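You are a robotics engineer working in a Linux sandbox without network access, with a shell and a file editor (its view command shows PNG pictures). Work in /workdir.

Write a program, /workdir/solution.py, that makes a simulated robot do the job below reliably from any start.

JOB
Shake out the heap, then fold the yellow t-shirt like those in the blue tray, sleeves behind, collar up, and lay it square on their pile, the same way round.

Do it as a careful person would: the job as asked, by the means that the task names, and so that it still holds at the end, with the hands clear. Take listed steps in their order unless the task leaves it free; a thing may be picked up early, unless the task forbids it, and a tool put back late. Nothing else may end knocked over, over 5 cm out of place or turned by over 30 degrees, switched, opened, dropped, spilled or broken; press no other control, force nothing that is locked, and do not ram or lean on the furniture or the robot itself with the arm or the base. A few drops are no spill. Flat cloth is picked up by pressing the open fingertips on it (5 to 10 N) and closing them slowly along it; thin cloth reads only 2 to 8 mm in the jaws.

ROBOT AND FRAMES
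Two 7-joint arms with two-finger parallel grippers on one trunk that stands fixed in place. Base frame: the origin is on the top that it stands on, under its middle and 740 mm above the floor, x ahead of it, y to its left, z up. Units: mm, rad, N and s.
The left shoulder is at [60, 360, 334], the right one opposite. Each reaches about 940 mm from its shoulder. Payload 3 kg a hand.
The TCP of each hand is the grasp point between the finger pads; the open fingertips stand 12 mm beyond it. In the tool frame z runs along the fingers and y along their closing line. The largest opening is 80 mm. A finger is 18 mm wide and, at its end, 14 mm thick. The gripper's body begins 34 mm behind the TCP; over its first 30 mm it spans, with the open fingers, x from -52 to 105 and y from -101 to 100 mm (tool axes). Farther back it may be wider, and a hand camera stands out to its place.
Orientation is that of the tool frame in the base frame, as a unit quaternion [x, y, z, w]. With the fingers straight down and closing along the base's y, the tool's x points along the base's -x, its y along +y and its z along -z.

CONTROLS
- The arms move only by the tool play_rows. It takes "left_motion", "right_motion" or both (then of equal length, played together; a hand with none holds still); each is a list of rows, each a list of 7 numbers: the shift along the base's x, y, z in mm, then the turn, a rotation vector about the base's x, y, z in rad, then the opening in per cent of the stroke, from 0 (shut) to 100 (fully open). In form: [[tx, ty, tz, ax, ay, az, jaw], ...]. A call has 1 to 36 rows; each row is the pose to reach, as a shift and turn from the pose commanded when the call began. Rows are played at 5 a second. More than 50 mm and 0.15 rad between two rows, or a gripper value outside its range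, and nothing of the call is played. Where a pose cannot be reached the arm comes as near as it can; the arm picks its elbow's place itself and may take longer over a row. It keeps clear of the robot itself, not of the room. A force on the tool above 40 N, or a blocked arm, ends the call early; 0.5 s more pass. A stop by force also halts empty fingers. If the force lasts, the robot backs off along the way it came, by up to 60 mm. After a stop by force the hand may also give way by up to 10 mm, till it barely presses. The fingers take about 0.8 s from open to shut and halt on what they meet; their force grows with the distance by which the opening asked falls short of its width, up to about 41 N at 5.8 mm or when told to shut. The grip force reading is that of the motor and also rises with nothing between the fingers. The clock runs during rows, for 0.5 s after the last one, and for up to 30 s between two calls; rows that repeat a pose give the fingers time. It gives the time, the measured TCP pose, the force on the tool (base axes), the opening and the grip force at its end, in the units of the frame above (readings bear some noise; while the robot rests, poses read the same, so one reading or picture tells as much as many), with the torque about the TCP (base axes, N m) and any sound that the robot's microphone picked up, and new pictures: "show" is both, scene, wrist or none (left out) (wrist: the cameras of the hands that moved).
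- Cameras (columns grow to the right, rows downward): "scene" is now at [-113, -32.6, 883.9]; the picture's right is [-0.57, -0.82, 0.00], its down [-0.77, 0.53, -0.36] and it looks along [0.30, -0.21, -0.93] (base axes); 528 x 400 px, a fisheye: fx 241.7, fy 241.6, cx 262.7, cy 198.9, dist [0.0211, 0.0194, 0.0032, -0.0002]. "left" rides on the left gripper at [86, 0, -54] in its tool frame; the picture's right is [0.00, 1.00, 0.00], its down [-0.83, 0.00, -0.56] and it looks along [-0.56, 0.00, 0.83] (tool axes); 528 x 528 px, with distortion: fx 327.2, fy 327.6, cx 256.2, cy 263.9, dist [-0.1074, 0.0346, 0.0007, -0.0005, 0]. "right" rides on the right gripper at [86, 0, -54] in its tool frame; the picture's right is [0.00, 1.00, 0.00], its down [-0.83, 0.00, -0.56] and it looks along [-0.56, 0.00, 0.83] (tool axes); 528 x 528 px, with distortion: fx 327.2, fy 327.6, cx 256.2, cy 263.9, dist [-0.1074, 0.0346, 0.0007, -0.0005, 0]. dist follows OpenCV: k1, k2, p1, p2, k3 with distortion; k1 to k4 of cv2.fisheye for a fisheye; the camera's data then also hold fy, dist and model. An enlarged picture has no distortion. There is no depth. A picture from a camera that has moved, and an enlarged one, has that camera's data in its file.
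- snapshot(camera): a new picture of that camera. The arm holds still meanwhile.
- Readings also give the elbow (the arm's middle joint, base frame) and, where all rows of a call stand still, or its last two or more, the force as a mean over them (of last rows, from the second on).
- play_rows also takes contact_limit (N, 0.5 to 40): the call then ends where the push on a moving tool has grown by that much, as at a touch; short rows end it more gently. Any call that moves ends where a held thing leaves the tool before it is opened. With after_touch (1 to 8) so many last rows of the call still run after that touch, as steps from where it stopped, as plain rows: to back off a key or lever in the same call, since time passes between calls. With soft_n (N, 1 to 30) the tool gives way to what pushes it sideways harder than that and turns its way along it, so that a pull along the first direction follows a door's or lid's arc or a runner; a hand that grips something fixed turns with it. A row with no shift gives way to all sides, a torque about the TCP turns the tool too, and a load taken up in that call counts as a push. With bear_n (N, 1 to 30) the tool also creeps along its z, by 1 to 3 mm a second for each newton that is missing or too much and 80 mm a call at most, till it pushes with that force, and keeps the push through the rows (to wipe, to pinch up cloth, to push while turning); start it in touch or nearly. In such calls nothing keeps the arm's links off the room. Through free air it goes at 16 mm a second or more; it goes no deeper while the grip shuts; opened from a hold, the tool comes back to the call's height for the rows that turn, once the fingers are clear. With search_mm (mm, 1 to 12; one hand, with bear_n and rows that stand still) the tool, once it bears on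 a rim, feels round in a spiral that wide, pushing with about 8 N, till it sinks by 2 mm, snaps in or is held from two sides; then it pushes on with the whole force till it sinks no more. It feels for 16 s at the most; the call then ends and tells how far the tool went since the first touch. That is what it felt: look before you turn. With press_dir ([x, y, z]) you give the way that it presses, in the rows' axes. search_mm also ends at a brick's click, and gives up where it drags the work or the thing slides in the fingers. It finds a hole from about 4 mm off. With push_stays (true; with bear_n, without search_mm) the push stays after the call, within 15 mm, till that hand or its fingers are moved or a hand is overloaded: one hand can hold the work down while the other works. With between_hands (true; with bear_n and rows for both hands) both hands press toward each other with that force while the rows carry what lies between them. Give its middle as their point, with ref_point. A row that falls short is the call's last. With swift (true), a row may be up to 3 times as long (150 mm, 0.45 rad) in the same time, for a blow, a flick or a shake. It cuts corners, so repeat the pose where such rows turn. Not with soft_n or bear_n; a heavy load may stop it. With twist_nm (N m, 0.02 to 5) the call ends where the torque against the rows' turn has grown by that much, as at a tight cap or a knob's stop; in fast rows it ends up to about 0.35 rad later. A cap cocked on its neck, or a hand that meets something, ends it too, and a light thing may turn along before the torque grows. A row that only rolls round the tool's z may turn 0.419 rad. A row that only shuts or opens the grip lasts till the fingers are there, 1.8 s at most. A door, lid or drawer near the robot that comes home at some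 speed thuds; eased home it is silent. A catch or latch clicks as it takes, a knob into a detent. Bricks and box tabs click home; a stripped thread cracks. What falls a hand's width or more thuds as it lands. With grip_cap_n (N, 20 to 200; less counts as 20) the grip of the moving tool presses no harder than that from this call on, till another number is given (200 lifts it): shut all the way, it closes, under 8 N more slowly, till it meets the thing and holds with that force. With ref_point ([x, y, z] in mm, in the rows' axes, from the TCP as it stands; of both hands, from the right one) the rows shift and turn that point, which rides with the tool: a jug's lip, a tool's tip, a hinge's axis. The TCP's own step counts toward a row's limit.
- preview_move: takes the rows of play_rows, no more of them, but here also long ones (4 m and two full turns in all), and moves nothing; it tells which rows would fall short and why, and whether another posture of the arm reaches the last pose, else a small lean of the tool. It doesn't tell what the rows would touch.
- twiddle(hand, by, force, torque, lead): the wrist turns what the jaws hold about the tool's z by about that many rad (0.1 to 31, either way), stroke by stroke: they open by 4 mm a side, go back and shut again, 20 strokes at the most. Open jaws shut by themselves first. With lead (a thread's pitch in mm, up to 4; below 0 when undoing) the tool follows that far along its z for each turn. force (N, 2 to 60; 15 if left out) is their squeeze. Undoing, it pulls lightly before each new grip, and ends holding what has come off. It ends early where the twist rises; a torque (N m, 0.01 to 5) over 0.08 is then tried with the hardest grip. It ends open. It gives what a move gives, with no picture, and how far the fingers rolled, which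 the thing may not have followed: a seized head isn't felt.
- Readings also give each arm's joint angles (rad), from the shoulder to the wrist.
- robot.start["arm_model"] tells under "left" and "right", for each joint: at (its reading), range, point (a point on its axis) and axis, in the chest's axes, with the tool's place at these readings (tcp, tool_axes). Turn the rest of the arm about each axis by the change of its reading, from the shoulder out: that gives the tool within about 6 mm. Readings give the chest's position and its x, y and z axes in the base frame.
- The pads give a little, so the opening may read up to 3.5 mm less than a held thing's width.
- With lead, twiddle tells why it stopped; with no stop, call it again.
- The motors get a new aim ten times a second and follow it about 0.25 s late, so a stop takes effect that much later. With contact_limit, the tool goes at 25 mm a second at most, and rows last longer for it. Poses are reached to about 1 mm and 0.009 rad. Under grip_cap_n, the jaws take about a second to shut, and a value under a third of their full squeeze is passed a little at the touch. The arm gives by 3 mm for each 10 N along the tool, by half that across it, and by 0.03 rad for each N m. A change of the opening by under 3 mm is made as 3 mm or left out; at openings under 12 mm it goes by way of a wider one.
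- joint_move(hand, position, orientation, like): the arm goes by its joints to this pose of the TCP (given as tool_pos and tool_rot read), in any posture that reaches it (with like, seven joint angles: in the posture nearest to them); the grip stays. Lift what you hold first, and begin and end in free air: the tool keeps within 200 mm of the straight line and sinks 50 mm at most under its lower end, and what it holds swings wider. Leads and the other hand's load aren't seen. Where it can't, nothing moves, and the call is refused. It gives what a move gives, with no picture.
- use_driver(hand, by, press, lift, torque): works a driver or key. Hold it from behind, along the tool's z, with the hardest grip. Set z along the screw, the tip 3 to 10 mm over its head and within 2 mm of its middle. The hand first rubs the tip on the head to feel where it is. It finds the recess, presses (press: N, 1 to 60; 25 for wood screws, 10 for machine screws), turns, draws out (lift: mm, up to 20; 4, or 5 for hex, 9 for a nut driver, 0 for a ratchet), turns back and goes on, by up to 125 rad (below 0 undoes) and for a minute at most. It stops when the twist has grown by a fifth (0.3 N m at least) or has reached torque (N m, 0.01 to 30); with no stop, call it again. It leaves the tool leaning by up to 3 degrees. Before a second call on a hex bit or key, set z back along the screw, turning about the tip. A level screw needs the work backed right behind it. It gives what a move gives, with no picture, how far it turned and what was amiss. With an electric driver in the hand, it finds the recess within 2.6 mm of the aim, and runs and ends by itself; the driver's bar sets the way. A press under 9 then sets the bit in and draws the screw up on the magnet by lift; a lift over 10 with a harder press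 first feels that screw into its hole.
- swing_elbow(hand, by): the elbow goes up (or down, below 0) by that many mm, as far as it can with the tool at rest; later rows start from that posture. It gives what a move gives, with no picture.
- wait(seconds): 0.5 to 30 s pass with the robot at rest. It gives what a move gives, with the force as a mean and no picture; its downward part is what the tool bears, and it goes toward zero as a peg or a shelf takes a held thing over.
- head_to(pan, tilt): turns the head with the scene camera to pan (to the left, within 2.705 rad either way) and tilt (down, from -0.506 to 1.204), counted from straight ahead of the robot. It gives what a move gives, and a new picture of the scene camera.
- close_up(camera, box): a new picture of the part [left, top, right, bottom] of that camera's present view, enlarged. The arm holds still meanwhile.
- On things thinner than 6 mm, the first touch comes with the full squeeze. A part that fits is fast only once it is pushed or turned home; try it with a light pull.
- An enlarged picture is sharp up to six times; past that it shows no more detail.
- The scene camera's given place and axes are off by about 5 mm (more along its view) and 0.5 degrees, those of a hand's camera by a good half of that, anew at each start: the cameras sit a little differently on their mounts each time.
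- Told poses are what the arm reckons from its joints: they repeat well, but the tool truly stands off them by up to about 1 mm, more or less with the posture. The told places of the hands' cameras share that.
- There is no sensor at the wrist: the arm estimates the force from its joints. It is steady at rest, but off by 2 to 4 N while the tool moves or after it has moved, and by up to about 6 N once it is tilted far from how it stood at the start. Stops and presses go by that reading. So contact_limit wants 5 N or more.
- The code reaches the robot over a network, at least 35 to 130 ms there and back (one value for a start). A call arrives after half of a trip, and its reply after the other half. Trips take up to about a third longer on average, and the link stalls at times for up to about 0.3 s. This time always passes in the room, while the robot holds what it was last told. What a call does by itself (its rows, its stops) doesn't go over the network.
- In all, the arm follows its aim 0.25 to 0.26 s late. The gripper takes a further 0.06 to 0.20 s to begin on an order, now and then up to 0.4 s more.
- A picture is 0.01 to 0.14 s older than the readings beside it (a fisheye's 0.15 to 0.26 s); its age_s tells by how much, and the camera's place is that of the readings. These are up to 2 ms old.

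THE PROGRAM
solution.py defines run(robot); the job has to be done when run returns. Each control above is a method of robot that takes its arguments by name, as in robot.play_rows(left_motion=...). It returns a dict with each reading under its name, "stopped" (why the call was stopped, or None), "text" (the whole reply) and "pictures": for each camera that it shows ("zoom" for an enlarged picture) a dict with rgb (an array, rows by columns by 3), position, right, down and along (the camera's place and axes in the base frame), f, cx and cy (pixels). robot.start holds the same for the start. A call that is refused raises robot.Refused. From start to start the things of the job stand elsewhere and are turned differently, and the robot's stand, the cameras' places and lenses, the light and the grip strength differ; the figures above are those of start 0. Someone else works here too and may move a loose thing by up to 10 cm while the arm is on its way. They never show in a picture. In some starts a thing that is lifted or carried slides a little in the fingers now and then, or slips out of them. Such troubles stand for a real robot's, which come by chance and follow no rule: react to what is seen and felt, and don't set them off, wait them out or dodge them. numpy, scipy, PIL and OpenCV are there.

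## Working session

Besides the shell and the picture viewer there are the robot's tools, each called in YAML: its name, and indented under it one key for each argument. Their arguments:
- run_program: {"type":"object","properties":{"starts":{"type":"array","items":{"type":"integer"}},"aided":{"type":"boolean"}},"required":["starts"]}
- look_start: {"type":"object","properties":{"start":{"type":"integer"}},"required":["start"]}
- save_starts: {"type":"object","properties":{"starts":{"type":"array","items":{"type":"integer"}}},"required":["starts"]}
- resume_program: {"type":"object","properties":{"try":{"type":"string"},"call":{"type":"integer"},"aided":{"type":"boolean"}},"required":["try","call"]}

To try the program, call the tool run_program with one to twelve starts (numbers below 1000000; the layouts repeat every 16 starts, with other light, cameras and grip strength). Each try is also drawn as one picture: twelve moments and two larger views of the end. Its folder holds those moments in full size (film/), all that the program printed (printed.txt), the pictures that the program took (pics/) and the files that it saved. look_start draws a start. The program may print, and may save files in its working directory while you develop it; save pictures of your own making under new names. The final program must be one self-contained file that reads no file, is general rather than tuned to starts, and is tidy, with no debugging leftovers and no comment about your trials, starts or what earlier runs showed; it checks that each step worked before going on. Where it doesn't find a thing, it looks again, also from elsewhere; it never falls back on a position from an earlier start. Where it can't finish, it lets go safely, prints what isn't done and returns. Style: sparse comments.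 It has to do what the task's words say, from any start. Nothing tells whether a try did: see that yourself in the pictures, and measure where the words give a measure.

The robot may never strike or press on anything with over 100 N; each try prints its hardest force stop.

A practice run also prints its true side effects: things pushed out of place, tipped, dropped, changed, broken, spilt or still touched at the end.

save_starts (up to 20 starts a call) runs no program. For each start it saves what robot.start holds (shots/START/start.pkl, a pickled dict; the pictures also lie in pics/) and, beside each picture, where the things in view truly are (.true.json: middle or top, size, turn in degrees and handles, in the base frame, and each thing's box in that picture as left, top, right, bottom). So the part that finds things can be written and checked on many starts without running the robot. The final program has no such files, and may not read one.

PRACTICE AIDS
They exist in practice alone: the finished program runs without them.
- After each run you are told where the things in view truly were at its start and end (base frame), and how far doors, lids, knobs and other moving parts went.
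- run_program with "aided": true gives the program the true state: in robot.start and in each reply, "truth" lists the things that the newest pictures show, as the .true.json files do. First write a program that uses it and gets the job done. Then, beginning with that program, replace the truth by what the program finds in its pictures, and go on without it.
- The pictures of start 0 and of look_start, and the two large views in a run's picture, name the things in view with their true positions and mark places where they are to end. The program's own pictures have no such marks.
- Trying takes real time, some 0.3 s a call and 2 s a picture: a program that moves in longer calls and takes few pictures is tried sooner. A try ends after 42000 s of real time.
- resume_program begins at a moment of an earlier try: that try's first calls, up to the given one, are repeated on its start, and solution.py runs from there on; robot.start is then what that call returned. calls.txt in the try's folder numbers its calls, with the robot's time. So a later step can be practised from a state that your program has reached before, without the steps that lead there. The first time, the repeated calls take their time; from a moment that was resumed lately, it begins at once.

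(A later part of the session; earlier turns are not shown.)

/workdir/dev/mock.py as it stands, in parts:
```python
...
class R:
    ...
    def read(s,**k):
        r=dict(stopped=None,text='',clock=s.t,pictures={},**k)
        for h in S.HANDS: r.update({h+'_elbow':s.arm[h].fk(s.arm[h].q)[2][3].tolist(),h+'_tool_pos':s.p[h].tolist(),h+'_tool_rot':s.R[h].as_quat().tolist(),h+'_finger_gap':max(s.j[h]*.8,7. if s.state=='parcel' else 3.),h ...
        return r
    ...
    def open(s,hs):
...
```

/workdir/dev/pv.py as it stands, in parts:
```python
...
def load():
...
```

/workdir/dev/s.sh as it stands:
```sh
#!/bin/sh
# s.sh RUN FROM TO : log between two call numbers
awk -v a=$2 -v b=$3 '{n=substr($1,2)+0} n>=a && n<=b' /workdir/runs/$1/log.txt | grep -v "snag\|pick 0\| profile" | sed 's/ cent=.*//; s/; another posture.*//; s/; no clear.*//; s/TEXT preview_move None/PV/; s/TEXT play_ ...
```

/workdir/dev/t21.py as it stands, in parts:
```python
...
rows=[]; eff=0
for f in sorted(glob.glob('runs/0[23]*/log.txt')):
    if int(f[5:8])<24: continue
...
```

```bash
cd /workdir; cat dev/kin.py | head -60; python3 - <<'EOF'
import pickle,numpy as np
s=pickle.load(open('/workdir/shots/0/start.pkl','rb'))
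for h in ('left',):
    m=s['arm_model'][h]; print(type(m), m if not isinstance(m,dict) else {k:v for k,v in m.items()})
EOF
```

```text
import numpy as np, pickle
from scipy.spatial.transform import Rotation as Rot
_M=pickle.load(open('/workdir/shots/0/start.pkl','rb'))['arm_model']
def rod(a,t):
    K=np.array([[0,-a[2],a[1]],[a[2],0,-a[0]],[-a[1],a[0],0]]); return np.eye(3)+np.sin(t)*K+(1-np.cos(t))*K@K
class Arm:
    def __init__(s,h):
        m=_M[h]; s.at=np.array(m['at']); s.lim=np.array(m['range']); s.P=np.array(m['point'])+[0,0,334]; s.A=np.array(m['axis']); s.A/=np.linalg.norm(s.A,axis=1)[:,None]
        s.tcp=np.array(m['tcp'])+[0,0,334]; s.R0=Rot.from_matrix(np.array(m['tool_axes']).T).as_matrix(); s.q=s.at.copy(); s.h=h
    def fk(s,q):
        R=np.eye(3); t=np.zeros(3); P=[];A=[]
        for i in range(7):
            p=R@s.P[i]+t; a=R@s.A[i]; P.append(p);A.append(a)
            G=rod(a,q[i]-s.at[i]); R=G@R; t=G@(t-p)+p
        return R@s.tcp+t,R@s.R0,np.array(P),np.array(A)
    def ik(s,p,R,q=None,it=25):
        q=(s.q if q is None else q).copy(); lo,hi=s.lim.T
        for k in range(it):
            x,X,P,A=s.fk(q); e=np.r_[(p-x)/300,Rot.from_matrix(R@X.T).as_rotvec()]
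            J=np.vstack([np.cross(A,x-P).T/300,A.T])
            Ji=J.T@np.linalg.inv(J@J.T+1e-4*np.eye(6))
            g=np.maximum(0,lo+0.3-q)-np.maximum(0,q-hi+0.3); g[2]-=0.03*q[2]
            dq=Ji@e+((np.eye(7)-Ji@J)@g*0.3 if k<it-5 else 0)
            dq*=min(1,0.2/(abs(dq).max()+1e-9)); q=np.clip(q+dq,lo,hi)
        x,X,P,A=s.fk(q)
        return q,np.linalg.norm(p-x)+100*np.linalg.norm(Rot.from_matrix(R@X.T).as_rotvec())
    def move(s,p,R,verbose=True):
        p=np.array(p,float); x,X,_,_=s.fk(s.q); rv=Rot.from_matrix(R@X.T).as_rotvec()
        n=int(max(np.linalg.norm(p-x)/40,np.linalg.norm(rv)/0.13))+1; worst=0; mg=9
        for k in range(1,n+1):
            s.q,e=s.ik(x+(p-x)*k/n,Rot.from_rotvec(rv*k/n).as_matrix()@X,it=12); worst=max(worst,e); mg=min(mg,np.minimum(s.q-s.lim[:,0],s.lim[:,1]-s.q).min())
        _,_,P,_=s.fk(s.q)
        if verbose: print(s.h,p.round(),'err %.1f margin %.2f'%(worst,mg),'q',s.q.round(2),'elbow',P[3].round(),'wrist',P[4].round())
        return worst,mg
DOWN=np.diag([-1.,1,-1])
def ori(yaw=0,pitch=0,roll=0): return Rot.from_euler('ZYX',[yaw,pitch,roll],degrees=True).as_matrix()@DOWN
<class 'dict'> {'at': [-0.20159, -0.37961, 0.01641, 2.49861, 0.00698, 1.02381, -0.19007], 'range': [[-2.86234, 2.86234], [-1.72788, 1.72788], [-2.86234, 2.86234], [0.10472, 3.03687], [-2.86234, 2.86234], [-0.57596, 3.12414], [-3.64774, 2.07694]], 'point': [[60.0, 360.0, 0.0], [60.0, 360.0, 0.0], [-54.7, 336.6, 293.5], [20.6, 350.6, 324.1], [384.8, 420.1, 194.3], [384.8, 420.1, 194.3], [471.0, 436.7, 87.2]], 'axis': [[0.0, 0.0, -1.0], [-0.2003, 0.9797, 0.0], [0.363, 0.0742, -0.9288], [-0.1854, 0.9827, 0.0061], [-0.838, -0.1613, 0.5213], [-0.1889, 0.982, 0.0002], [0.0013, 0.0001, 1.0]], 'slides': [False, False, False, False, False, False, False], 'tcp':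 [470.9, 436.7, -12.8], 'tool_axes': [[-1.0, 0.0001, 0.0013], [0.0001, 1.0, -0.0001], [-0.0013, -0.0001, -1.0]]}
```

```bash
cd /workdir; cat > dev/t22.py <<'EOF'
import sys,re,glob,numpy as np
sys.path.insert(0,'dev'); from kin import *
L,R=Arm('left'),Arm('right')
def chain(arm,q,tcp):
    x,X,P,A=arm.fk(np.array(q)); d=np.array(tcp)-x
    w=P[4]+d; z=X[:,2]; f=np.array(tcp)-207*z
    return P[3]+d,w,f,np.array(tcp)-100*z,A[5]
def seg(a,b,c,d):
    s=np.linspace(0,1,30)[:,None]; p=a+(b-a)*s; q=c+(d-c)*s
    return np.linalg.norm(p[:,None]-q,axis=-1).min()
rows=[]
for f in sorted(glob.glob('runs/0[23]*/log.txt')):
    if int(f[5:8])<27: continue
    T=open(f).read().split('\n')
    for i,l in enumerate(T):
        m=re.search(r'mv \d+ l (\[.*?\]) F.*? q(\[.*?\]) e.*? r (\[.*?\]) F.*? q(\[.*?\])',l)
        if not m: continue
        a,qa,b,qb=map(eval,m.groups())
        if np.linalg.norm(np.subtract(a,b))>200: continue
        A,B=chain(L,qa,a),chain(R,qb,b)
        blocked='was blocked' in T[i-1] or 'other arm' in T[i-1] and 'play_rows' in T[i-1]
        d=[seg(A[i],A[i+1],B[j],B[j+1]) for i,j in ((0,0),(0,1),(1,0),(1,1),(0,2),(2,0))]
        rows.append((min(d),f[5:-8],l[:6],blocked,np.round(d).astype(int).tolist(),int(np.linalg.norm(A[1]-B[1])),int(np.linalg.norm(A[2]-B[2])),int(np.linalg.norm(np.subtract(a,b))),a,qa[4:6],qb[4:6]))
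rows.sort()
print(len(rows))
for k,r in enumerate(rows):
    if k<14 or r[3]: print(k,*r[1:])
EOF
python3 dev/t22.py
```

```text
1055
0 029_start130 [164 2 False [160, 87, 187, 128, 87, 255] 187 212 161 [503, 190, 201] [0.2, 0.9] [-0.0, 0.8]
1 028_start97 [166 2 False [155, 87, 208, 142, 87, 279] 208 227 146 [514, 239, 218] [0.0, 1.0] [0.4, 0.9]
2 030_start148 [196 2 False [146, 88, 170, 135, 88, 234] 170 219 140 [457, 135, 215] [0.1, 1.0] [-0.1, 0.8]
3 030_start148 [190 2 False [89, 89, 128, 128, 135, 212] 128 214 145 [480, 208, 109] [0.5, 0.8] [-0.6, 1.4]
4 027_start89 [116 1 False [133, 95, 158, 126, 95, 232] 158 211 133 [558, 298, 107] [0.1, 0.8] [-0.6, 0.9]
5 028_start97 [112 1 False [124, 153, 97, 131, 231, 97] 153 217 140 [390, -228, 110] [-0.6, 0.9] [0.3, 0.8]
6 030_start162 [213 3 False [155, 103, 194, 150, 103, 260] 193 232 145 [512, 192, 203] [-0.0, 1.0] [-0.0, 0.8]
7 029_start130 [168 2 False [176, 104, 190, 130, 104, 256] 189 213 159 [479, -15, 76] [0.6, 0.8] [-0.1, 0.2]
8 029_start130 [169 2 False [176, 108, 189, 139, 108, 249] 188 220 161 [481, -16, 140] [0.5, 0.9] [-0.3, 0.4]
9 030_start162 [247 3 False [171, 109, 186, 146, 109, 238] 185 223 147 [488, 55, 205] [-0.0, 1.0] [-0.3, 0.7]
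10 030_start162 [212 3 False [188, 109, 206, 134, 109, 261] 205 210 144 [513, 210, 193] [0.0, 0.9] [-0.0, 0.7]
11 028_start107 [271 3 False [145, 110, 156, 132, 110, 225] 155 218 143 [443, 201, 110] [0.4, 0.7] [-0.8, 0.8]
12 030_start162 [200 3 False [167, 112, 180, 133, 112, 243] 180 216 134 [498, 328, 107] [0.0, 0.7] [-0.5, 0.8]
13 030_start147 [293 4 False [123, 115, 151, 144, 124, 230] 150 230 144 [471, 169, 110] [0.5, 0.8] [-0.5, 1.2]
25 030_start153 [149 2 True [204, 126, 255, 183, 126, 317] 255 265 166 [542, 176, 202] [0.6, 1.1] [-0.1, 0.6]
31 027_start81 [124 1 True [211, 132, 224, 167, 132, 258] 223 228 167 [523, 230, 267] [-0.6, 1.2] [-0.3, 0.9]
42 028_start97 [118 1 True [177, 177, 134, 150, 210, 134] 177 216 136 [320, 182, 32] [-0.9, -0.2] [0.2, 1.0]
89 030_start150 [219 3 True [230, 238, 146, 156, 281, 146] 237 220 143 [383, -54, 148] [0.0, 0.4] [0.2, 0.9]
110 029_start143 [278 3 True [238, 152, 242, 154, 152, 278] 241 195 191 [553, 223, 171] [0.1, 0.7] [-0.2, 0.7]
162 027_start81 [266 4 True [243, 159, 249, 176, 159, 276] 248 227 165 [522, 227, 252] [-0.4, 1.1] [-0.2, 0.9]
174 028_start97 [190 2 True [248, 260, 161, 176, 291, 161] 260 230 150 [369, 103, 272] [-0.1, 0.7] [0.2, 1.3]
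177 029_start143 [277 3 True [239, 161, 245, 162, 161, 281] 244 193 193 [572, 200, 199] [0.2, 0.8] [-0.1, 0.8]
230 030_start148 [174 2 True [213, 215, 171, 169, 245, 170] 215 181 104 [376, 239, 138] [1.4, 0.7] [0.0, 1.0]
249 030_start148 [224 3 True [258, 171, 258, 171, 170, 308] 257 233 177 [462, 242, 143] [0.7, 0.3] [-0.7, 0.7]
261 030_start150 [220 3 True [257, 258, 172, 172, 288, 172] 257 208 144 [406, -29, 159] [0.1, 0.4] [0.2, 0.8]
359 027_start87 [147 2 True [270, 270, 183, 183, 282, 183] 269 197 168 [412, -5, 200] [-0.3, 0.8] [0.1, 0.5]
374 027_start87 [148 2 True [275, 274, 189, 187, 279, 185] 275 196 145 [412, -4, 199] [-0.3, 0.8] [-0.2, 0.5]
418 030_start150 [221 3 True [276, 276, 189, 189, 302, 189] 276 228 156 [406, -29, 159] [0.1, 0.4] [0.2, 0.8]
465 030_start148 [175 2 True [251, 242, 231, 194, 237, 230] 250 194 130 [381, 243, 144] [1.4, 0.7] [-0.6, 1.0]
628 030_start152 [191 2 True [293, 293, 218, 218, 309, 212] 293 237 137 [240, 76, 89] [-0.2, -0.2] [1.3, 0.3]
861 027_start91 [114 1 True [275, 262, 270, 232, 256, 263] 274 231 137 [334, 101, 89] [0.9, 0.1] [0.4, 0.2]
994 030_start158 [217 3 True [260, 260, 255, 244, 263, 251] 259 243 134 [341, 66, 86] [0.3, 0.1] [1.1, 0.1]
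997 028_start99 [228 3 True [258, 251, 259, 244, 244, 275] 258 245 152 [532, -142, 65] [-0.5, 0.9] [1.5, -0.1]
```

```bash
cd /workdir; cat runs/02[89]*/log.txt runs/030*/log.txt | grep "preview_move" | grep -o "(row [0-9]*: [^;]*;" | sed 's/(row [0-9]*: //' | sort | uniq -c | sort -rn | head -12; echo; cat runs/02[89]*/log.txt runs/030*/log.txt | grep "TEXT play_rows" | grep -o "(row [0-9]*: [^;]*;" | sed 's/(row [0-9]*: //' | sort | uniq -c | sort -rn | head; echo; grep -h "\] set " runs/02[89]*/log.txt runs/030*/log.txt | sed 's/.*\] set //; s/of [1-9][0-9]*/of n/; s/least.*//' | sort | uniq -c | sort -rn; grep "set NONE of [1-9]" runs/029*/log.txt runs/030*/log.txt | cut -c6-90; grep -c "REFUSED joint" runs/029*/log.txt runs/030*/log.txt | grep -v ":0" | tr '\n' ' '
```

```text
    204 the arm would meet the other arm;
     46 joint 1 at its end (1 is at the shoulder);
     24 the arm is stretched;
     12 joint 1, 2 at its end (1 is at the shoulder);
      8 the arm would meet the robot's body;
      2 joint 4 at its end (1 is at the shoulder);
      2 joint 1, 7 at its end (1 is at the shoulder);
      1 the arm can't take that pose from this posture;
      1 joint 2, 7 at its end (1 is at the shoulder);
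      1 joint 1, 4 at its end (1 is at the shoulder);

     48 joint 5, 6 at its end (1 is at the shoulder);
     30 the arm would meet the robot's body;
     29 the arm would meet the other arm;
     24 joint 4 at its end (1 is at the shoulder);
     11 joint 1 at its end (1 is at the shoulder);
      4 joint 6, 7 at its end (1 is at the shoulder);

    403 0 of n False
     36 NONE of 0 
     27 2 of n False
     17 NONE of 0
     13 1 of n False
      7 4 of n False
      7 0 of n True
      6 NONE of n 
      5 NONE of n
      1 6 of n False
      1 3 of n True
029_start128/log.txt:[123 157s] set NONE of 2 least 38.0 slack 0.0
029_start128/log.txt:[152 196s] set NONE of 2 least 55.55 slack 14.0
030_start152/log.txt:[313 445s] set NONE of 2 least inf slack 42.0
030_start154/log.txt:[292 481s] set NONE of 6 least 88.0 slack 42.0
030_start159/log.txt:[179 232s] set NONE of 6 least inf slack 42.0
030_start162/log.txt:[147 216s] set NONE of 2 least inf slack 14.0
runs/029_start128/log.txt:1 runs/029_start132/log.txt:2 runs/029_start136/log.txt:1 runs/029_start137/log.txt:1 runs/029_start138/log.txt:1 runs/029_start140/log.txt:1 runs/030_start150/log.txt:1 runs/030_start152/log.txt:3 runs/030_start154/log.txt:4 
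```

```bash
cd /workdir; cat > dev/t23.py <<'EOF'
import re,glob,numpy as np
for f in sorted(glob.glob('runs/0[23]*/log.txt')):
    if int(f[5:8])<28: continue
    L=open(f).read().split('\n'); out=[]
    for i,l in enumerate(L):
        m=re.search(r'\] place \[\((\d+), (-?\d+), (-?\d+), (-?\d+)\)',l)
        if m and any(' face ' in x for x in L[max(i-2,0):i]): out.append('%dk'%(int(m[1])/1000))
        if 'laid' in l: out.append(l.split()[-1][:2])
        if '] half' in l: out.append('|H')
        m=re.search(r'effort (\d+) slide (\d+)',l)
        if m and any('] strip' in x for x in L[max(i-3,0):i]): out.append('X%dk/%s'%(int(m[1])/1000,m[2]))
        if 'REJECTED' in l: out.append('REJ-'+l.split()[-1])
        if '] length' in l and (not out or out[-1]!='~'): out.append('~')
        if 'FINAL' in l: out.append('FIN')
    n=int(f.split('start')[1].split('/')[0]); print(f[5:8],n,'L%d'%(n%16),' '.join(out))
EOF
python3 dev/t23.py | sort -k3,3V
```

```text
028 96 L0 ~ si 15k sh |H X17k/0 FIN
029 128 L0 ~ si 16k sh 25k he 16k sh |H X17k/0 FIN
030 144 L0 ~ si 16k sh |H X19k/0 FIN
028 97 L1 ~ si 15k sh |H X9k/0 FIN
028 98 L2 ~ si si 38k sh si 44k he |H X24k/90 REJ-strip ~ si 40k sh ~ 40k sh 37k sh 45k he |H X26k/90
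029 130 L2 ~ si 40k sh si 41k sh |H X13k/120 FIN
029 146 L2 ~ 42k sh si 42k sh si 57k he 43k sh 42k he |H X15k/120
030 162 L2 ~ si 45k sh si si 41k he 46k sh |H X13k/120 FIN
028 99 L3 ~ si si si 17k he |H X11k/120 FIN
030 147 L3 ~ si si si si si 39k sh 23k he |H X11k/120 FIN
029 132 L4 ~ 36k sh si 36k he |H X18k/30 REJ-parcel ~
030 148 L4 ~ si si 36k sh 21k he |H X12k/120 FIN
028 101 L5 ~ si 8k he |H X3k/120 FIN ~ si
030 149 L5 ~ 15k sh |H X9k/30 FIN
028 102 L6 ~ si si si 8k he |H X4k/120 FIN ~ si 14k
029 134 L6 ~ 14k sh |H REJ-strip si si ~ si 14k sh 16k he |H
030 150 L6 ~ si si 18k he si 15k sh |H X15k/30 REJ-parcel si si 16k sh |H X13k/30
029 136 L8 ~ 33k sh 35k he 27k sh |H X21k/0 REJ-parcel ~ si 27k sh
030 152 L8 ~ si si si 37k he 29k sh |H X23k/0 REJ-parcel ~ 34k sh 36k he |H REJ-half si 35k
028 105 L9 ~ si 16k he 24k sh |H X10k/120 FIN
029 137 L9 ~ si si si si si 21k sh 24k he |H X19k/60
030 153 L9 ~ si 15k he |H X10k/120 FIN
028 106 L10 ~ 6k sh 3k he |H X2k/60 FIN
029 138 L10 ~ 3k sh |H X3k/0 REJ-parcel ~ si 6k 3k he |H
030 154 L10 ~ si 4k he |H X3k/60 REJ-parcel ~ si si si 5k sh |H X5k/0 REJ-strip ~
028 107 L11 ~ si 22k he |H X12k/120 REJ-parcel ~ 39k sh 45k he |H X22k/0 FIN
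029 139 L11 ~ 32k sh 34k he |H X21k/0 FIN
029 140 L12 ~ si si 20k he 36k sh |H X20k/30 FIN ~
030 156 L12 ~ 37k sh 42k he |H X26k/30 FIN
028 109 L13 ~ si 3k he |H X2k/90 FIN ~ 4k sh |H
028 110 L14 ~ si si si 5k sh 3k he |H X2k/60 FIN
029 142 L14 ~ si 4k sh 7k he |H X4k/90 FIN
030 158 L14 ~ si 6k sh 8k he si 6k 4k he |H X3k/60 REJ-parcel ~
028 95 L15 ~ 53k sh |H X31k/30 FIN
029 143 L15 ~ si 37k sh 29k 30k he 36k sh |H X12k/90 REJ-parcel
030 159 L15 ~ 49k sh 35k he 49k sh |H X45k/0 REJ-strip ~
```

```bash
cd /workdir; W=175 dev/s.sh 030_start152 289 313 | grep -v "peek\|draw\|gaps"; echo;  W=175 dev/s.sh 030_start162 137 147 | grep -v "peek\|draw\|gaps"; grep " place " runs/030_start159/log.txt | cut -c1-100
```

```text
[289 413s] laid hem
[290 415s]   mv 12008 l [406,40,544] F[-1,1,2] g43.7 q[-0.9,0.2,1.8,1.5,-0.2,2.0,0.2] r [520,-401,379] F[-2,0,-3] g43.7 q[0.3,-0.3,-0.3,2.3,-0.1,1.2,-0.5]
[291 419s]   mv 12019 l [405,40,544] F[-1,0,0] g43.7 q[0.7,-0.0,0.1,1.5,0.0,1.9,-0.0]
[292 419s] shirt area 136632 False match 0.83 short 11 sleeves 194 yoke 0.71/0.87 ['0.2/300','5.3/265']
[292 419s] effort 6264 slide 0
[293 419s] effort 75 slide 0
[295 422s]   mv 12029 l [585,156,110] F[0,1,0] g37.4 q[0.5,0.4,-0.1,2.1,0.1,0.7,-1.3] r [529,-149,110] F[-1,0,0] g37.8 q[0.5,0.3,-0.1,2.3,0.1,0.6,-1.2]
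[296 422s] set 0 of 2 False
[297 424s]   mv 12063 l [585,154,16] F[-2,1,0] g34.7 q[0.4,0.6,-0.1,2.1,0.1,0.5,-1.3] r [529,-149,17] F[0,2,-2] g34.7 q[0.5,0.5,-0.1,2.3,0.2,0.4,-1.3]
[298 427s]   mv 12187 l [571,156,14] F[-1,1,8] g5.9 q[0.4,0.6,-0.0,2.1,0.1,0.5,-1.3] r [516,-146,15] F[0,0,5] g5.9 q[0.5,0.5,-0.1,2.3,0.2,0.4,-1.2]
[299 428s]   mv 12237 l [569,156,17] F[-2,1,0] g4.7 q[0.4,0.6,-0.1,2.1,0.1,0.5,-1.3] r [514,-147,18] F[1,0,-4] g3.1 q[0.5,0.5,-0.1,2.3,0.2,0.4,-1.2]
[300 430s]   mv 12328 l [428,162,24] F[-1,0,1] g4.7 q[0.6,0.4,-0.0,2.6,0.1,0.3,-1.2] r [467,-146,23] F[-1,0,0] g3.1 q[0.6,0.4,-0.1,2.5,0.2,0.3,-1.2]
[301 432s]   mv 12381 l [403,163,98] F[-1,2,-1] g40.6 q[0.6,0.1,-0.1,2.7,0.0,0.4,-1.1] r [441,-145,96] F[0,-2,-2] g40.2 q[0.7,0.2,-0.2,2.6,0.1,0.4,-1.1]
[302 434s]   mv 12391 l [410,40,544] F[0,0,0] g40.6 q[0.6,-0.0,0.1,1.5,0.0,1.9,0.0] r [520,-400,379] F[-2,-1,-4] g40.2 q[0.4,-0.3,-0.4,2.3,-0.1,1.2,-0.5]
[303 436s]   mv 12395 r [520,-400,380] F[-1,0,-2] g40.2 q[-0.1,-0.3,-0.0,2.3,-0.0,1.2,-0.6]
[304 436s] half -34.0 -16.0 -14.0 intact 10.0 v -431.0 1.0 [ 4. -1.] 0
[304 436s] effort 4938 slide 0
[306 437s]   mv 12403 l [283,103,111] F[0,0,0] g37.4 q[0.8,-0.0,0.2,2.8,-0.4,0.6,-0.3]
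[307 437s]   PV left hand : row 15 (row 15: the arm would meet the other arm; short by 9.0 mm and 0.105 rad
[308 439s]   mv 12413 l [520,400,379] F[-2,0,-2] g37.4 q[0.3,-0.3,-0.4,2.3,-0.1,1.2,-0.5] r [520,-400,380] F[0,-1,-2] g40.2 q[-0.1,-0.3,-0.0,2.3,0.0,1.2,-0.6]
[309 441s]   mv 12417 l [520,400,380] F[-1,0,0] g37.4 q[-0.1,-0.3,-0.0,2.3,-0.0,1.2,-0.6]
[311 443s]   mv 12425 l [283,103,110] F[-2,2,0] g37.4 q[0.3,-0.0,0.6,2.8,-0.4,0.6,-0.4]
[312 445s]   mv 12430 l [520,400,380] F[-1,1,0] g37.4 q[-0.1,-0.3,-0.0,2.3,0.0,1.2,-0.6] r [521,-400,380] F[1,0,-3] g40.2 q[-0.1,-0.3,-0.0,2.3,-0.0,1.2,-0.6]
[313 445s]   PV right hand : row 28,29,30,31,32,33,34,35,36 (row 28: joint 2,7 at its end (1 is at the shoulder); short by 4.0 mm and 0.628 rad
[313 445s] set NONE of 2 least inf slack 42.0
[313 445s] REJECTED half
[313 445s] shirt area 98652 False None yoke 0.49/0.66 ['5.5/262','11.6/207']
[313 445s] grips ['side 10.3','side 16.2']

[137 210s]   mv 6448 l [408,117,544] F[-1,1,2] g43.8 q[0.2,-0.2,0.4,1.7,0.1,1.9,-0.1] r [520,-399,380] F[2,0,1] g44.4 q[-0.3,-0.3,0.2,2.3,0.1,1.2,-0.7]
[138 211s]   mv 6452 l [408,116,543] F[0,0,4] g43.8 q[0.6,-0.2,0.0,1.7,0.0,1.9,-0.0]
[139 211s] shirt area 142024 False match 0.78 short 6 sleeves 196 yoke 0.65/0.80 ['0.5/313','4.7/287']
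[139 211s] effort 7824 slide 0
[140 211s] effort 13295 slide 0
[141 211s]   PV left hand : row 17 (row 17: the arm would meet the other arm; short by 18.0 mm and 0.0 rad
[142 211s]   PV left hand : row 11,12,13,18,19,20,21,22,23,24,25,26,27,28,29 (row 11: the arm would meet the other arm; short by 12.0 mm and 0.07 rad
[143 214s]   mv 6468 l [520,400,380] F[-1,0,2] g43.8 q[0.3,-0.3,-0.4,2.3,-0.1,1.2,-0.5] r [520,-401,380] F[-1,1,0] g44.4 q[-0.3,-0.3,0.2,2.3,0.1,1.2,-0.7]
[144 215s]   mv 6471 l [520,400,379] F[0,0,3] g43.8 q[-0.1,-0.3,-0.0,2.3,-0.0,1.2,-0.6]
[145 215s]   PV left hand : row 17 (row 17: the arm would meet the other arm; short by 8.0 mm and 0.0 rad
[146 216s]   mv 6475 l [520,400,380] F[1,-1,2] g43.8 q[-0.1,-0.3,-0.0,2.3,-0.0,1.2,-0.6] r [520,-400,380] F[1,0,-2] g44.4 q[-0.3,-0.3,0.2,2.3,0.1,1.2,-0.7]
[147 216s]   PV left hand : row 27,28 (row 27: joint 1,7 at its end (1 is at the shoulder); short by 9.0 mm and 2.147 rad
[147 216s] set NONE of 2 least inf slack 14.0
[147 216s] grips ['shoulders 0.0','side 10.0','side 12.8']
[9 12s] place [(245152, 380, -220, -60), (262398, 320, -200, -70)]
[9 12s] place [(191521, 120, -20, 150), (215943, 180, 0, 140)]
[72 97s] place [(611, 380, 200, 140), (1772, 320, 160, 150)]
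[90 119s] place [(49188, 560, 200, 40), (49289, 500, -40, -80)]
[109 145s] place [(35100, 240, 100, 170), (40436, 380, 300, 110)]
[129 172s] place [(49222, 560, 200, 40), (49414, 500, -40, -80)]
```

```bash
cd /workdir; wc -l dev/mock.py dev/pv3.py dev/t14.py; cat dev/mock.py | cut -c1-220; cat dev/build.sh
```

```text
  125 dev/mock.py
   24 dev/pv3.py
   36 dev/t14.py
  185 total
import sys,os,pickle,json,glob,numpy as np,cv2,importlib.util,time
sys.path.insert(0,'/workdir/dev')
from kin import Arm
from scipy.spatial.transform import Rotation as Rot
st=int(sys.argv[1]); L=st%16; face=int(sys.argv[2]) if len(sys.argv)>2 else 1
d=f'/tmp/mock/m_start{st}'; os.system(f'rm -rf {d}'); os.makedirs(d); os.chdir(d)
sp=importlib.util.spec_from_file_location('S','/workdir/solution.py'); S=importlib.util.module_from_spec(sp); sp.loader.exec_module(S)
LAY={0:(550,160,47,271,30,500),1:(479,-511,-43,397,-196,550),2:(747,453,47,454,375,480),3:(410,-444,-44,345,-93,534),4:(406,-439,-46,334,-119,542),5:(815,385,47,490,325,490),6:(820,360,47,515,283,490),7:(489,753,91,322,4
F=S.Frame(LAY[:2],LAY[2]+90)
def rect(F,w,l,z): return np.array([S.vec(F.world(u*w/2,v*l/2),z) for u,v in((1,1),(1,-1),(-1,-1),(-1,1))])
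TPL=np.vstack([S.HALF_SHIRT,S.HALF_SHIRT[-2:0:-1]*[-1,1]]); ROC=np.array([(0,-102),(15,-130),(30,-202),(-30,-202),(-15,-130)],float)
Y,N=(200,160,50),(60,65,100)
def lift(P,z=3): return np.c_[P,np.full(len(P),z)]
def fold(polys,p,n):
    out=[]
    for P in polys:
        Q=S.resample(P,4)[0]; s=(Q-p)@n
        if (s<0).sum()>2: out.append(Q-np.maximum(s,0)[:,None]*n*1.0 if 0 else Q[s<=0])
        if (s>0).sum()>2: out.append((Q-2*s[:,None]*n)[s>0])
    return out
class R:
    class Refused(Exception): pass
    def __init__(s):
        s.s0=pickle.load(open(f'/workdir/shots/{L}/start.pkl','rb')); s.arm={h:Arm(h) for h in S.HANDS}
        s.p={h:np.array(s.s0[h+'_tool_pos']) for h in S.HANDS}; s.R={h:Rot.from_quat(s.s0[h+'_tool_rot']) for h in S.HANDS}; s.j=dict(left=100,right=100)
        for h in S.HANDS: s.arm[h].q=np.array(s.s0[h+'_joint angles'])
        s.t=0; s.pan=0; s.state='heap'; s.polys=[]; s.motif=None; s.held={}; s.L=385; s.start=s.read(); s.worst={}
    def read(s,**k):
        r=dict(stopped=None,text='',clock=s.t,pictures={},**k)
        for h in S.HANDS: r.update({h+'_elbow':s.arm[h].fk(s.arm[h].q)[2][3].tolist(),h+'_tool_pos':s.p[h].tolist(),h+'_tool_rot':s.R[h].as_quat().tolist(),h+'_finger_gap':max(s.j[h]*.8,7. if s.state=='parcel' else 3.),h
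        return r
    def joint_move(s,hand,like,position,orientation,**k): s.p[hand]=np.array(position); s.R[hand]=Rot.from_quat(orientation); s.arm[hand].q=np.array(like); s.arm[hand].move(s.p[hand],s.R[hand].as_matrix(),False); s.arm[h
    def preview_move(s,**k): r=s.read(); r['text']='every row is in reach'; return r
    def play_rows(s,swift=False,bear_n=0,press_dir=0,contact_limit=0,**k):
        M={h:np.array(k[h+'_motion']) for h in S.HANDS if h+'_motion' in k}; n=len(next(iter(M.values()))); assert 1<=n<=36
        p0,R0=dict(s.p),dict(s.R); lim=3 if swift else 1; prev=dict(s.p)
        for i in range(n):
            for h,m in M.items():
                assert len(m)==n
                p=p0[h]+m[i,:3]; Rr=Rot.from_rotvec(m[i,3:6])*R0[h]
                assert np.linalg.norm(p-s.p[h])<=50*lim and (Rr*s.R[h].inv()).magnitude()<=.15*lim,(h,i,p-s.p[h],(Rr*s.R[h].inv()).magnitude())
                e,mg=s.arm[h].move(p,Rr.as_matrix(),False)
                if e>3 or mg<0.05: s.worst[(S._S['calls']+1,h)]=(p.round().tolist(),round(e),round(mg,2),s.arm[h].q.round(1).tolist())
                s.p[h],s.R[h]=p,Rr; el=(s.arm[h].fk(s.arm[h].q)[2][3][:2]-S.SHOULDER[h])*[1,S.SIDE[h]]; w=(el[1]-el[0])/2**.5
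                if w>85: s.worst[(S._S['calls']+1,h,'elbow')]=(p.round().tolist(),round(w))
            closed=[h for h,m in M.items() if m[i,6]==0 and s.j[h]>0]; opened=[h for h,m in M.items() if m[i,6]>0 and s.j[h]==0]
            for h,m in M.items(): s.j[h]=m[i,6]
            if s.rim and s.j[s.rim[0]]==0:
                global F
                F=s.rim[1].carried(s.rim[2],s.hf(s.rim[0]))
            if closed and len(closed)==1 and s.p[closed[0]][2]<30 and abs(F.gap(s.p[closed[0]][:2],(230,290)))<15 and abs((s.R[closed[0]]*S.FINGERS_DOWN.inv()).as_euler('ZYX',degrees=True)[1]-30)<1: s.rim=(closed[0],s.hf
            if opened and s.rim: s.rim=None; continue
            if closed: s.close(closed)
            if opened: s.open(opened)
            elif len(s.held)==2 and s.p['left'][2]>150: s.high=(s.p['left']+s.p['right'])[:2]/2
        s.t+=0.6+0.22*n; return s.read()
    rim=None; on=None
    def hf(s,h): return S.Frame(s.p[h][:2],(s.R[h]*S.FINGERS_DOWN.inv()).as_euler('ZYX',degrees=True)[0])
    def close(s,hs):
        for h in hs: s.held[h]=s.p[h].copy()
        if s.state=='heap': s.state='hang'
        elif s.state=='hang': s.state='diag'; s.last=hs[0]
        elif s.state=='laid': s.state='side'
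        elif s.state=='sidelaid': s.state='shoulders'
    def open(s,hs):
        l,r=s.p['left'][:2],s.p['right'][:2]; mid=(l+r)/2
        if s.state=='diag' and len(hs)==1: s.state='hang'; s.L=475
        elif s.state in('diag','shoulders','side'):
            c=S.left_of(S.unit(l-r)); c=c*np.sign(c@(mid-s.high))
            if s.state=='diag':
                A,B=np.array([-150,-405.]),np.array([235,-115.]); e=S.unit(B-A); nrm=-S.left_of(e); w=S.unit(s.p[s.last][:2]-mid)
                T=lambda P:mid+((P-(A+B)/2)@e)[:,None]*w+((P-(A+B)/2)@nrm)[:,None]*c
                s.polys=[T(P) for P in fold([TPL],A+10*nrm,nrm)]; s.motif=T(ROC); s.state='laid'
            elif s.state=='side':
                w=S.unit(l-r)*face; f=S.Frame(mid-150*c+255*w,S.heading(w)); s.polys=[f.world(np.clip(TPL[:,:1],-190,190),np.minimum(TPL[:,1:],-60))]; s.motif=None; s.state='sidelaid'
            else:
                f=S.Frame(mid-398*c,S.heading(-c)); s.folds=0; s.polys=[f.world(TPL[:,:1],TPL[:,1:])]; s.motif=None; s.state='flat'; s.f=f
        elif s.state=='flat' and len(hs)==2:
            a,b=s.held['left'][:2],l; s.folds+=1; n=S.unit(a-b)
            if s.folds<3: n=s.f.across*np.sign(s.f.across@n); s.polys=fold(s.polys,s.f.origin+90*n,n)
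            else: g=S.Frame((l+r)/2+70*s.f.along,s.f.angle+180); s.polys=[rect(g,186,226,0)[:,:2]]; s.motif=g.world(ROC[:,:1],ROC[:,1:]+110); s.g=g; s.state='parcel'
        elif s.state=='parcel':
            fr=lambda a,b:S.Frame((a+b)[:2]/2,S.heading((a-b)[:2])); g=s.g=fr(s.held['left'],s.held['right']).carried(s.g,fr(l,r))
            s.polys=[rect(g,186,226,0)[:,:2]]; s.motif=g.world(ROC[:,:1],ROC[:,1:]+110)
            if np.linalg.norm(g.origin-F.origin)<60: s.on=(F,g); s.state='stacked'; s.polys=[]; s.motif=None; print('stacked',F.local(g.origin).round(),round(S.wrap(g.angle-F.angle)))
        for h in hs: s.held.pop(h,None)
    def render(s,c,shape):
        im=np.full((*shape,3),(120,110,110),np.uint8); far=S.direction(LAY[2]+90) if LAY[2]<0 else -S.direction(LAY[2]+90)
        T=S.Frame(far*(LAY[5]-400),S.heading(far)); Pf=lambda P:F.world(P[:,:1],P[:,1:]+114)
        items=[(rect(T,2000,800,0),(200,160,120)),(rect(F,230,290,8),(90,165,195)),(rect(F,177,217,10),Y),(rect(F,177,217,46),Y),(lift(Pf(ROC),46),N),(lift(Pf([0,-145]+8*S.direction(np.arange(0,360,40.))),46),(230,230,22
        if s.on:
            g=s.on[0].carried(s.on[1],F); Pg=lambda P:g.world(P[:,:1],P[:,1:]+110); items+=[(rect(g,180,215,72),Y),(lift(Pg(ROC),74),N),(lift(Pg([0,-145]+8*S.direction(np.arange(0,360,40.))),74),(230,230,220))]
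        if s.state=='heap': items.append((lift(np.array(LAY[3:5])+100*S.direction(np.arange(0,360,20.)),40),Y))
        elif s.state=='hang':
            p=s.p[next(iter(s.held))]; a=S.vec(S.left_of(S.unit(p[:2]-c['position'][:2])),0); items.append((np.array([p,p+50*a-(s.L-80)*S.UP,p-s.L*S.UP+[15,-12,0],p-50*a-(s.L-80)*S.UP]),Y))
        elif s.state in('shoulders','diag','side'):
            l,r=s.p['left'],s.p['right']; items.append((np.array([l,r,r-360*S.UP,l-360*S.UP]),Y))
            if face<0: items.append(((l+r)/2+np.c_[ROC[:,0]*0,ROC[:,0],-410-ROC[:,1]],N))
        else:
            items+=[(lift(P),Y) for P in s.polys]
            if s.motif is not None: items+=[(lift(s.motif),N),(lift(0.3*s.motif[0]+0.35*(s.motif[1]+s.motif[4])*1.0+0.35*(s.motif[1]+s.motif[4]-2*s.motif[0])+6*S.direction(np.arange(0,360,40.))),(230,230,220))]
        for P,col in items:
            Q=np.vstack([np.linspace(a,b,max(2,int(np.linalg.norm(a-b)/30))) for a,b in zip(P,np.roll(P,-1,0))]); U=S.project(c,Q); U=U[U[:,0]>-9e3]
            if len(U)>2: cv2.fillPoly(im,[np.round(U*8).astype(np.int32)],col,cv2.LINE_AA,3)
        return dict(c,rgb=im)
    def scene(s):
        al=np.r_[S.direction(np.degrees(s.pan))*np.cos(.95),-np.sin(.95)]; r=np.r_[-S.left_of(S.direction(np.degrees(s.pan))),0]
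        return dict(s.s0['pictures']['scene'],position=np.array([-100,0,890.]),along=al,right=r,down=np.cross(al,r))
    def head_to(s,pan,tilt): s.pan=pan; s.t+=1.4; r=s.read(); r['pictures']['scene']=s.render(s.scene(),(400,528)); return r
    def snapshot(s,camera):
        r=s.read(); s.t+=.1
        if camera=='scene': r['pictures']['scene']=s.render(s.scene(),(400,528)); return r
        Q=s.R[camera]; c=dict(s.s0['pictures'][camera],position=s.p[camera]+Q.apply([86,0,-54]),right=Q.apply([0,1,0]),down=Q.apply([-.829,0,-.559]),along=Q.apply([-.559,0,.829]))
        r['pictures'][camera]=s.render(c,(528,528)); return r
    def close_up(s,camera,box):
        c=s.scene(); m=np.array([box[0]+box[2],box[1]+box[3]])/2-[c['cx'],c['cy']]; t=np.linalg.norm(m)/c['f']; m=S.unit(m)
        al=np.cos(t)*c['along']+np.sin(t)*(m[0]*c['right']+m[1]*c['down']); rt=S.unit(np.cross(c['down'],al))
        z=dict(position=c['position'],along=al,right=rt,down=np.cross(al,rt),f=264/np.tan((box[2]-box[0])/2/c['f']),cx=264,cy=264)
        r=s.read(); r['pictures']['zoom']=s.render(z,(528,528)); return r
S.Job.snagged=lambda s,h:False
r=R(); S.LIMITS['real']=1e9; S.LIMITS['clock']=900; S.run(r)
log=open('log.txt').read()
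print('==',st,face,'t=%.0f'%r.t,[l.split('] ',1)[-1] for l in log.split('\n') if any(k in l for k in('SETBACK','move ','ASIDE','END','QUIT','REJ','laid','FINAL','JUMP','NONE'))])
if 'Traceback' in log: print(log[log.index('Traceback'):][-900:])
for k,v in list(r.worst.items())[:4]: print('   IK',k,str(v).replace('np.float64',''))
#!/bin/sh
cd /workdir
if [ "$1" = final ]; then cat src/a_see.py src/b_move.py src/c_job.py | grep -v '#DEV$' > solution.py
else cat src/a_see.py src/b_move.py src/c_job.py src/d_dev.py src/e_var.py > solution.py; fi
python3 -m py_compile solution.py && wc -l solution.py
```

```bash
cd /workdir; cat src/a_see.py | sed -n 1,120p; grep -n "class Table" -A85 src/a_see.py
```

```text
"""Shake out the yellow t-shirt, fold it and lay it on the pile in the blue tray."""
import re
from contextlib import suppress
from functools import partial
from itertools import permutations, product

import cv2
import numpy as np
from scipy.ndimage import binary_fill_holes, gaussian_filter1d, maximum_filter1d
from scipy.spatial import cKDTree
from scipy.spatial.transform import Rotation

HANDS = ("left", "right")
OTHER = {"left": "right", "right": "left"}
SIDE = {"left": 1.0, "right": -1.0}
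SHOULDER = {"left": np.array([60.0, 360.0]), "right": np.array([60.0, -360.0])}
POST = np.array([30.0, 0.0])
UP = np.array([0.0, 0.0, 1.0])

# Half of the flat shirt's outline: across from the middle, and along from the collar's top.
HALF_SHIRT = np.array([(0, -6), (40, -5), (52, 0), (62, -10), (136, -41), (197, -69), (250, -105),
                       (202, -188), (161, -180), (161, -426), (0, -426)], float)
SHIRT_LENGTH = 426.0
RIM = 12.0
SEAM = 90.0  # the top is trusted only up to this far short of the tray's middle


class Setback(Exception):
    """A step did not work; the job is taken up again from what is seen."""


def vec(*parts):
    return np.hstack(parts).astype(float)


def unit(v):
    return v / (np.linalg.norm(v, axis=-1, keepdims=True) + 1e-9)


def heading(v):
    return np.degrees(np.arctan2(v[..., 1], v[..., 0]))


def direction(degrees):
    a = np.radians(degrees)
    return np.stack([np.cos(a), np.sin(a)], -1)


def left_of(v):
    return np.stack([-v[..., 1], v[..., 0]], -1)


def wrap(degrees):
    return (degrees + 180) % 360 - 180


def resample(polygon, step):
    """Evenly spaced points of a closed outline, anticlockwise, with their outward normals."""
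    if np.sum(left_of(polygon) * np.roll(polygon, -1, 0)) < 0:
        polygon = polygon[::-1]
    closed = np.vstack([polygon, polygon[:1]])
    run = np.r_[0, np.cumsum(np.linalg.norm(np.diff(closed, axis=0), axis=1))]
    at = np.linspace(0, run[-1], max(8, int(run[-1] / step)), endpoint=False)
    points = np.stack([np.interp(at, run, closed[:, k]) for k in (0, 1)], 1)
    smooth = gaussian_filter1d(points, 5 / step, axis=0, mode="wrap")
    return points, -left_of(unit(np.roll(smooth, -1, 0) - np.roll(smooth, 1, 0)))


class Frame:
    """A place on the table with a collar direction; arrays give many frames at once."""

    def __init__(self, origin, angle):
        self.origin, self.angle = np.asarray(origin, float), angle
        self.along = direction(angle)
        self.across = -left_of(self.along)

    def __getitem__(self, index):
        return Frame(self.origin[index], np.asarray(self.angle)[index])

    def world(self, u, v):
        return self.origin + u * self.across + v * self.along

    def local(self, points):
        offset = points - self.origin
        return np.stack([np.sum(offset * self.across, -1), np.sum(offset * self.along, -1)], -1)

    def gap(self, points, size):
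        """How far points lie outside a rectangle of that size round the origin; inside, below zero."""
        beyond = np.abs(self.local(points)) - np.divide(size, 2)
        return np.linalg.norm(np.maximum(beyond, 0), axis=-1) + np.minimum(beyond.max(-1), 0)

    def towards(self, other, share):
        return Frame(self.origin + share * (other.origin - self.origin), self.angle + share * wrap(other.angle - self.angle))

    def carried(self, frame, to):
        """Where a frame ends that rides along as this one moves to another."""
        return Frame(to.world(*self.local(frame.origin)), frame.angle + to.angle - self.angle)


def project(picture, points):
    """Pixels of base-frame points; those that the camera cannot see come out negative."""
    axes = np.array([picture["right"], picture["down"], picture["along"]], float)
    x, y, z = np.moveaxis((points - np.asarray(picture["position"], float)) @ axes.T, -1, 0)
    k = picture.get("dist")
    if picture.get("model") == "fisheye":
        r = np.hypot(x, y) + 1e-9
        t = np.arctan2(r, z)
        scale = t * (1 + t**2 * (k[0] + t**2 * (k[1] + t**2 * (k[2] + t**2 * k[3])))) / r
        u, v, seen = x * scale, y * scale, t < 1.15
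    else:
        u, v = x / np.maximum(z, 1.0), y / np.maximum(z, 1.0)
        r2 = np.minimum(u * u + v * v, 3.0)
        seen = (z > 1) & (r2 < 2.2)
        if k is not None and len(k):
            radial = 1 + r2 * (k[0] + r2 * (k[1] + r2 * k[4]))
            u, v = (u * radial + 2 * k[2] * u * v + k[3] * (r2 + 2 * u * u),
                    v * radial + k[2] * (r2 + 2 * v * v) + 2 * k[3] * u * v)
    pixels = np.stack([u * picture["f"] + picture["cx"], v * picture.get("fy", picture["f"]) + picture["cy"]], -1)
    pixels[~seen] = -1e4
    return pixels
335:class Table:
336-    """The free part of the top: inside its edges, clear of the tray and of the robot's own feet.
337-
338-    The tray stands at the top's end, partly on an annex; that is used only once the tray has made way.
339-    """
340-
341-    def __init__(self, view, tray, tray_size):
342-        self.tray, self.tray_size, self.annex = tray, tray_size, None
343-        towards = tray.across * np.sign(tray.across @ (tray.origin - POST))
344-        grid = view.grid()
345-        before_tray = (grid[..., 0] > 140) & ((grid - tray.origin) @ towards < -SEAM)
346-        self.far_edge = table_edge(view, before_tray, (tray.angle, tray.angle + 180), np.arange(330.0, 850, 4))
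347-        if self.far_edge:
348-            towards = left_of(self.far_edge[0]) * np.sign(left_of(self.far_edge[0]) @ towards)
349-        self.seam = Frame(tray.origin - SEAM * towards, heading(towards))
350-
351-    def open_annex(self, view=None):
352-        """Count in the place where the tray stood and, given a view of it, what is seen of the top beyond."""
353-        self.annex = self.tray_size[1] / 2 + 110, SEAM + self.tray_size[0] / 2
354-        if view:
355-            start = self.seam.origin @ self.seam.along + self.annex[1] - 36
356-            alongside = np.abs(self.seam.local(view.grid())[..., 0]) < 190
357-            end = table_edge(view, alongside, [self.seam.angle], start + np.arange(0.0, 140, 4))
358-            if end:
359-                self.annex = self.annex[0], end[1] - self.seam.origin @ end[0]
360-
361-    def inside(self, points):
362-        across, beyond = np.moveaxis(self.seam.local(points), -1, 0)
363-        inside = np.maximum(-beyond, np.minimum(self.annex[0] - np.abs(across), self.annex[1] - beyond)) if self.annex else -beyond
364-        return np.minimum(inside, self.far_edge[1] - points @ self.far_edge[0]) if self.far_edge else inside
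365-
366-    @staticmethod
367-    def from_robot(points):
368-        gaps = [np.linalg.norm(points - foot, axis=-1) - 105 for foot in SHOULDER.values()]
369-        return np.min(gaps + [np.linalg.norm(points - POST, axis=-1) - 65, points[..., 0] - 40], 0)
370-
371-    def room(self, points):
372-        """How far points lie inside the free part."""
373-        return np.min([self.inside(points), self.from_robot(points), self.from_tray(points)], 0)
374-
375-    def roomiest(self, hand):
376-        spots = np.mgrid[280:560:20, -240:241:20].reshape(2, -1).T.astype(float)
377-        near = np.abs(np.linalg.norm(spots - SHOULDER[hand], axis=1) - 500)
378-        return spots[np.argmax(np.minimum(self.room(spots), 220) - 0.3 * near - 0.2 * np.abs(spots[:, 1]))]
379-
380-    def from_tray(self, points):
381-        return self.tray.gap(points, self.tray_size)
382-
383-    def crowding(self, points):
384-        """Grows as a hand at these points comes near to the pile."""
385-        return 0.6 * np.maximum(95 - self.from_tray(points), 0)**2
386-
387-
388-def find_piles(view):
389-    """Yellow cloth with a blue rim round it, the best rimmed first."""
390-    near_blue = cv2.dilate(view.blue.astype(np.uint8), np.ones((int(44 / view.res),) * 2, np.uint8))
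391-    rim = Blob(view, near_blue > 0) if near_blue.any() else None
392-    piles = []
393-    parts = view.blobs(view.blue, 600, bridge=44)
394-    for part in parts[:3]:
395-        points = np.vstack([other.points for other in parts if np.linalg.norm(other.centre - part.centre) < 320])
396-        centre, size, angle = cv2.minAreaRect(points.astype(np.float32))
397-        inside = np.all(np.abs(Frame(centre, angle + 90).local(view.grid())) < np.array(size) / 2 + 30, -1)
398-        piles += [(rim.holds(cloth.outline).mean(), cloth) for cloth in view.cloths(12000, inside)[:1]]
399-    return [cloth for rimmed, cloth in sorted(piles, key=lambda p: -p[0] * p[1].area) if rimmed > 0.25]
400-
401-
402-def find_tray(pile, collar):
403-    """Frame and size of the tray under a pile."""
404-    view = View.level(pile.view.picture, pile.centre, (240, 240), RIM, 1.0)
405-    parts = view.blobs(view.blue, 300)
406-    if not parts:
407-        raise Setback("the tray's rim was not made out")
408-    return rectangle(np.vstack([part.outline for part in parts]), collar)
409-
410-
411-def collar_frame(blob):
412-    """Frame and size of a folded shirt that lies face up: its motif is at the end away from the collar."""
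413-    frame, size = blob.box()
414-    if blob.shows_motif and frame.local(blob.motif)[:, 1].mean() > 0:
415-        frame = Frame(frame.origin, frame.angle + 180)
416-    return frame, size
```

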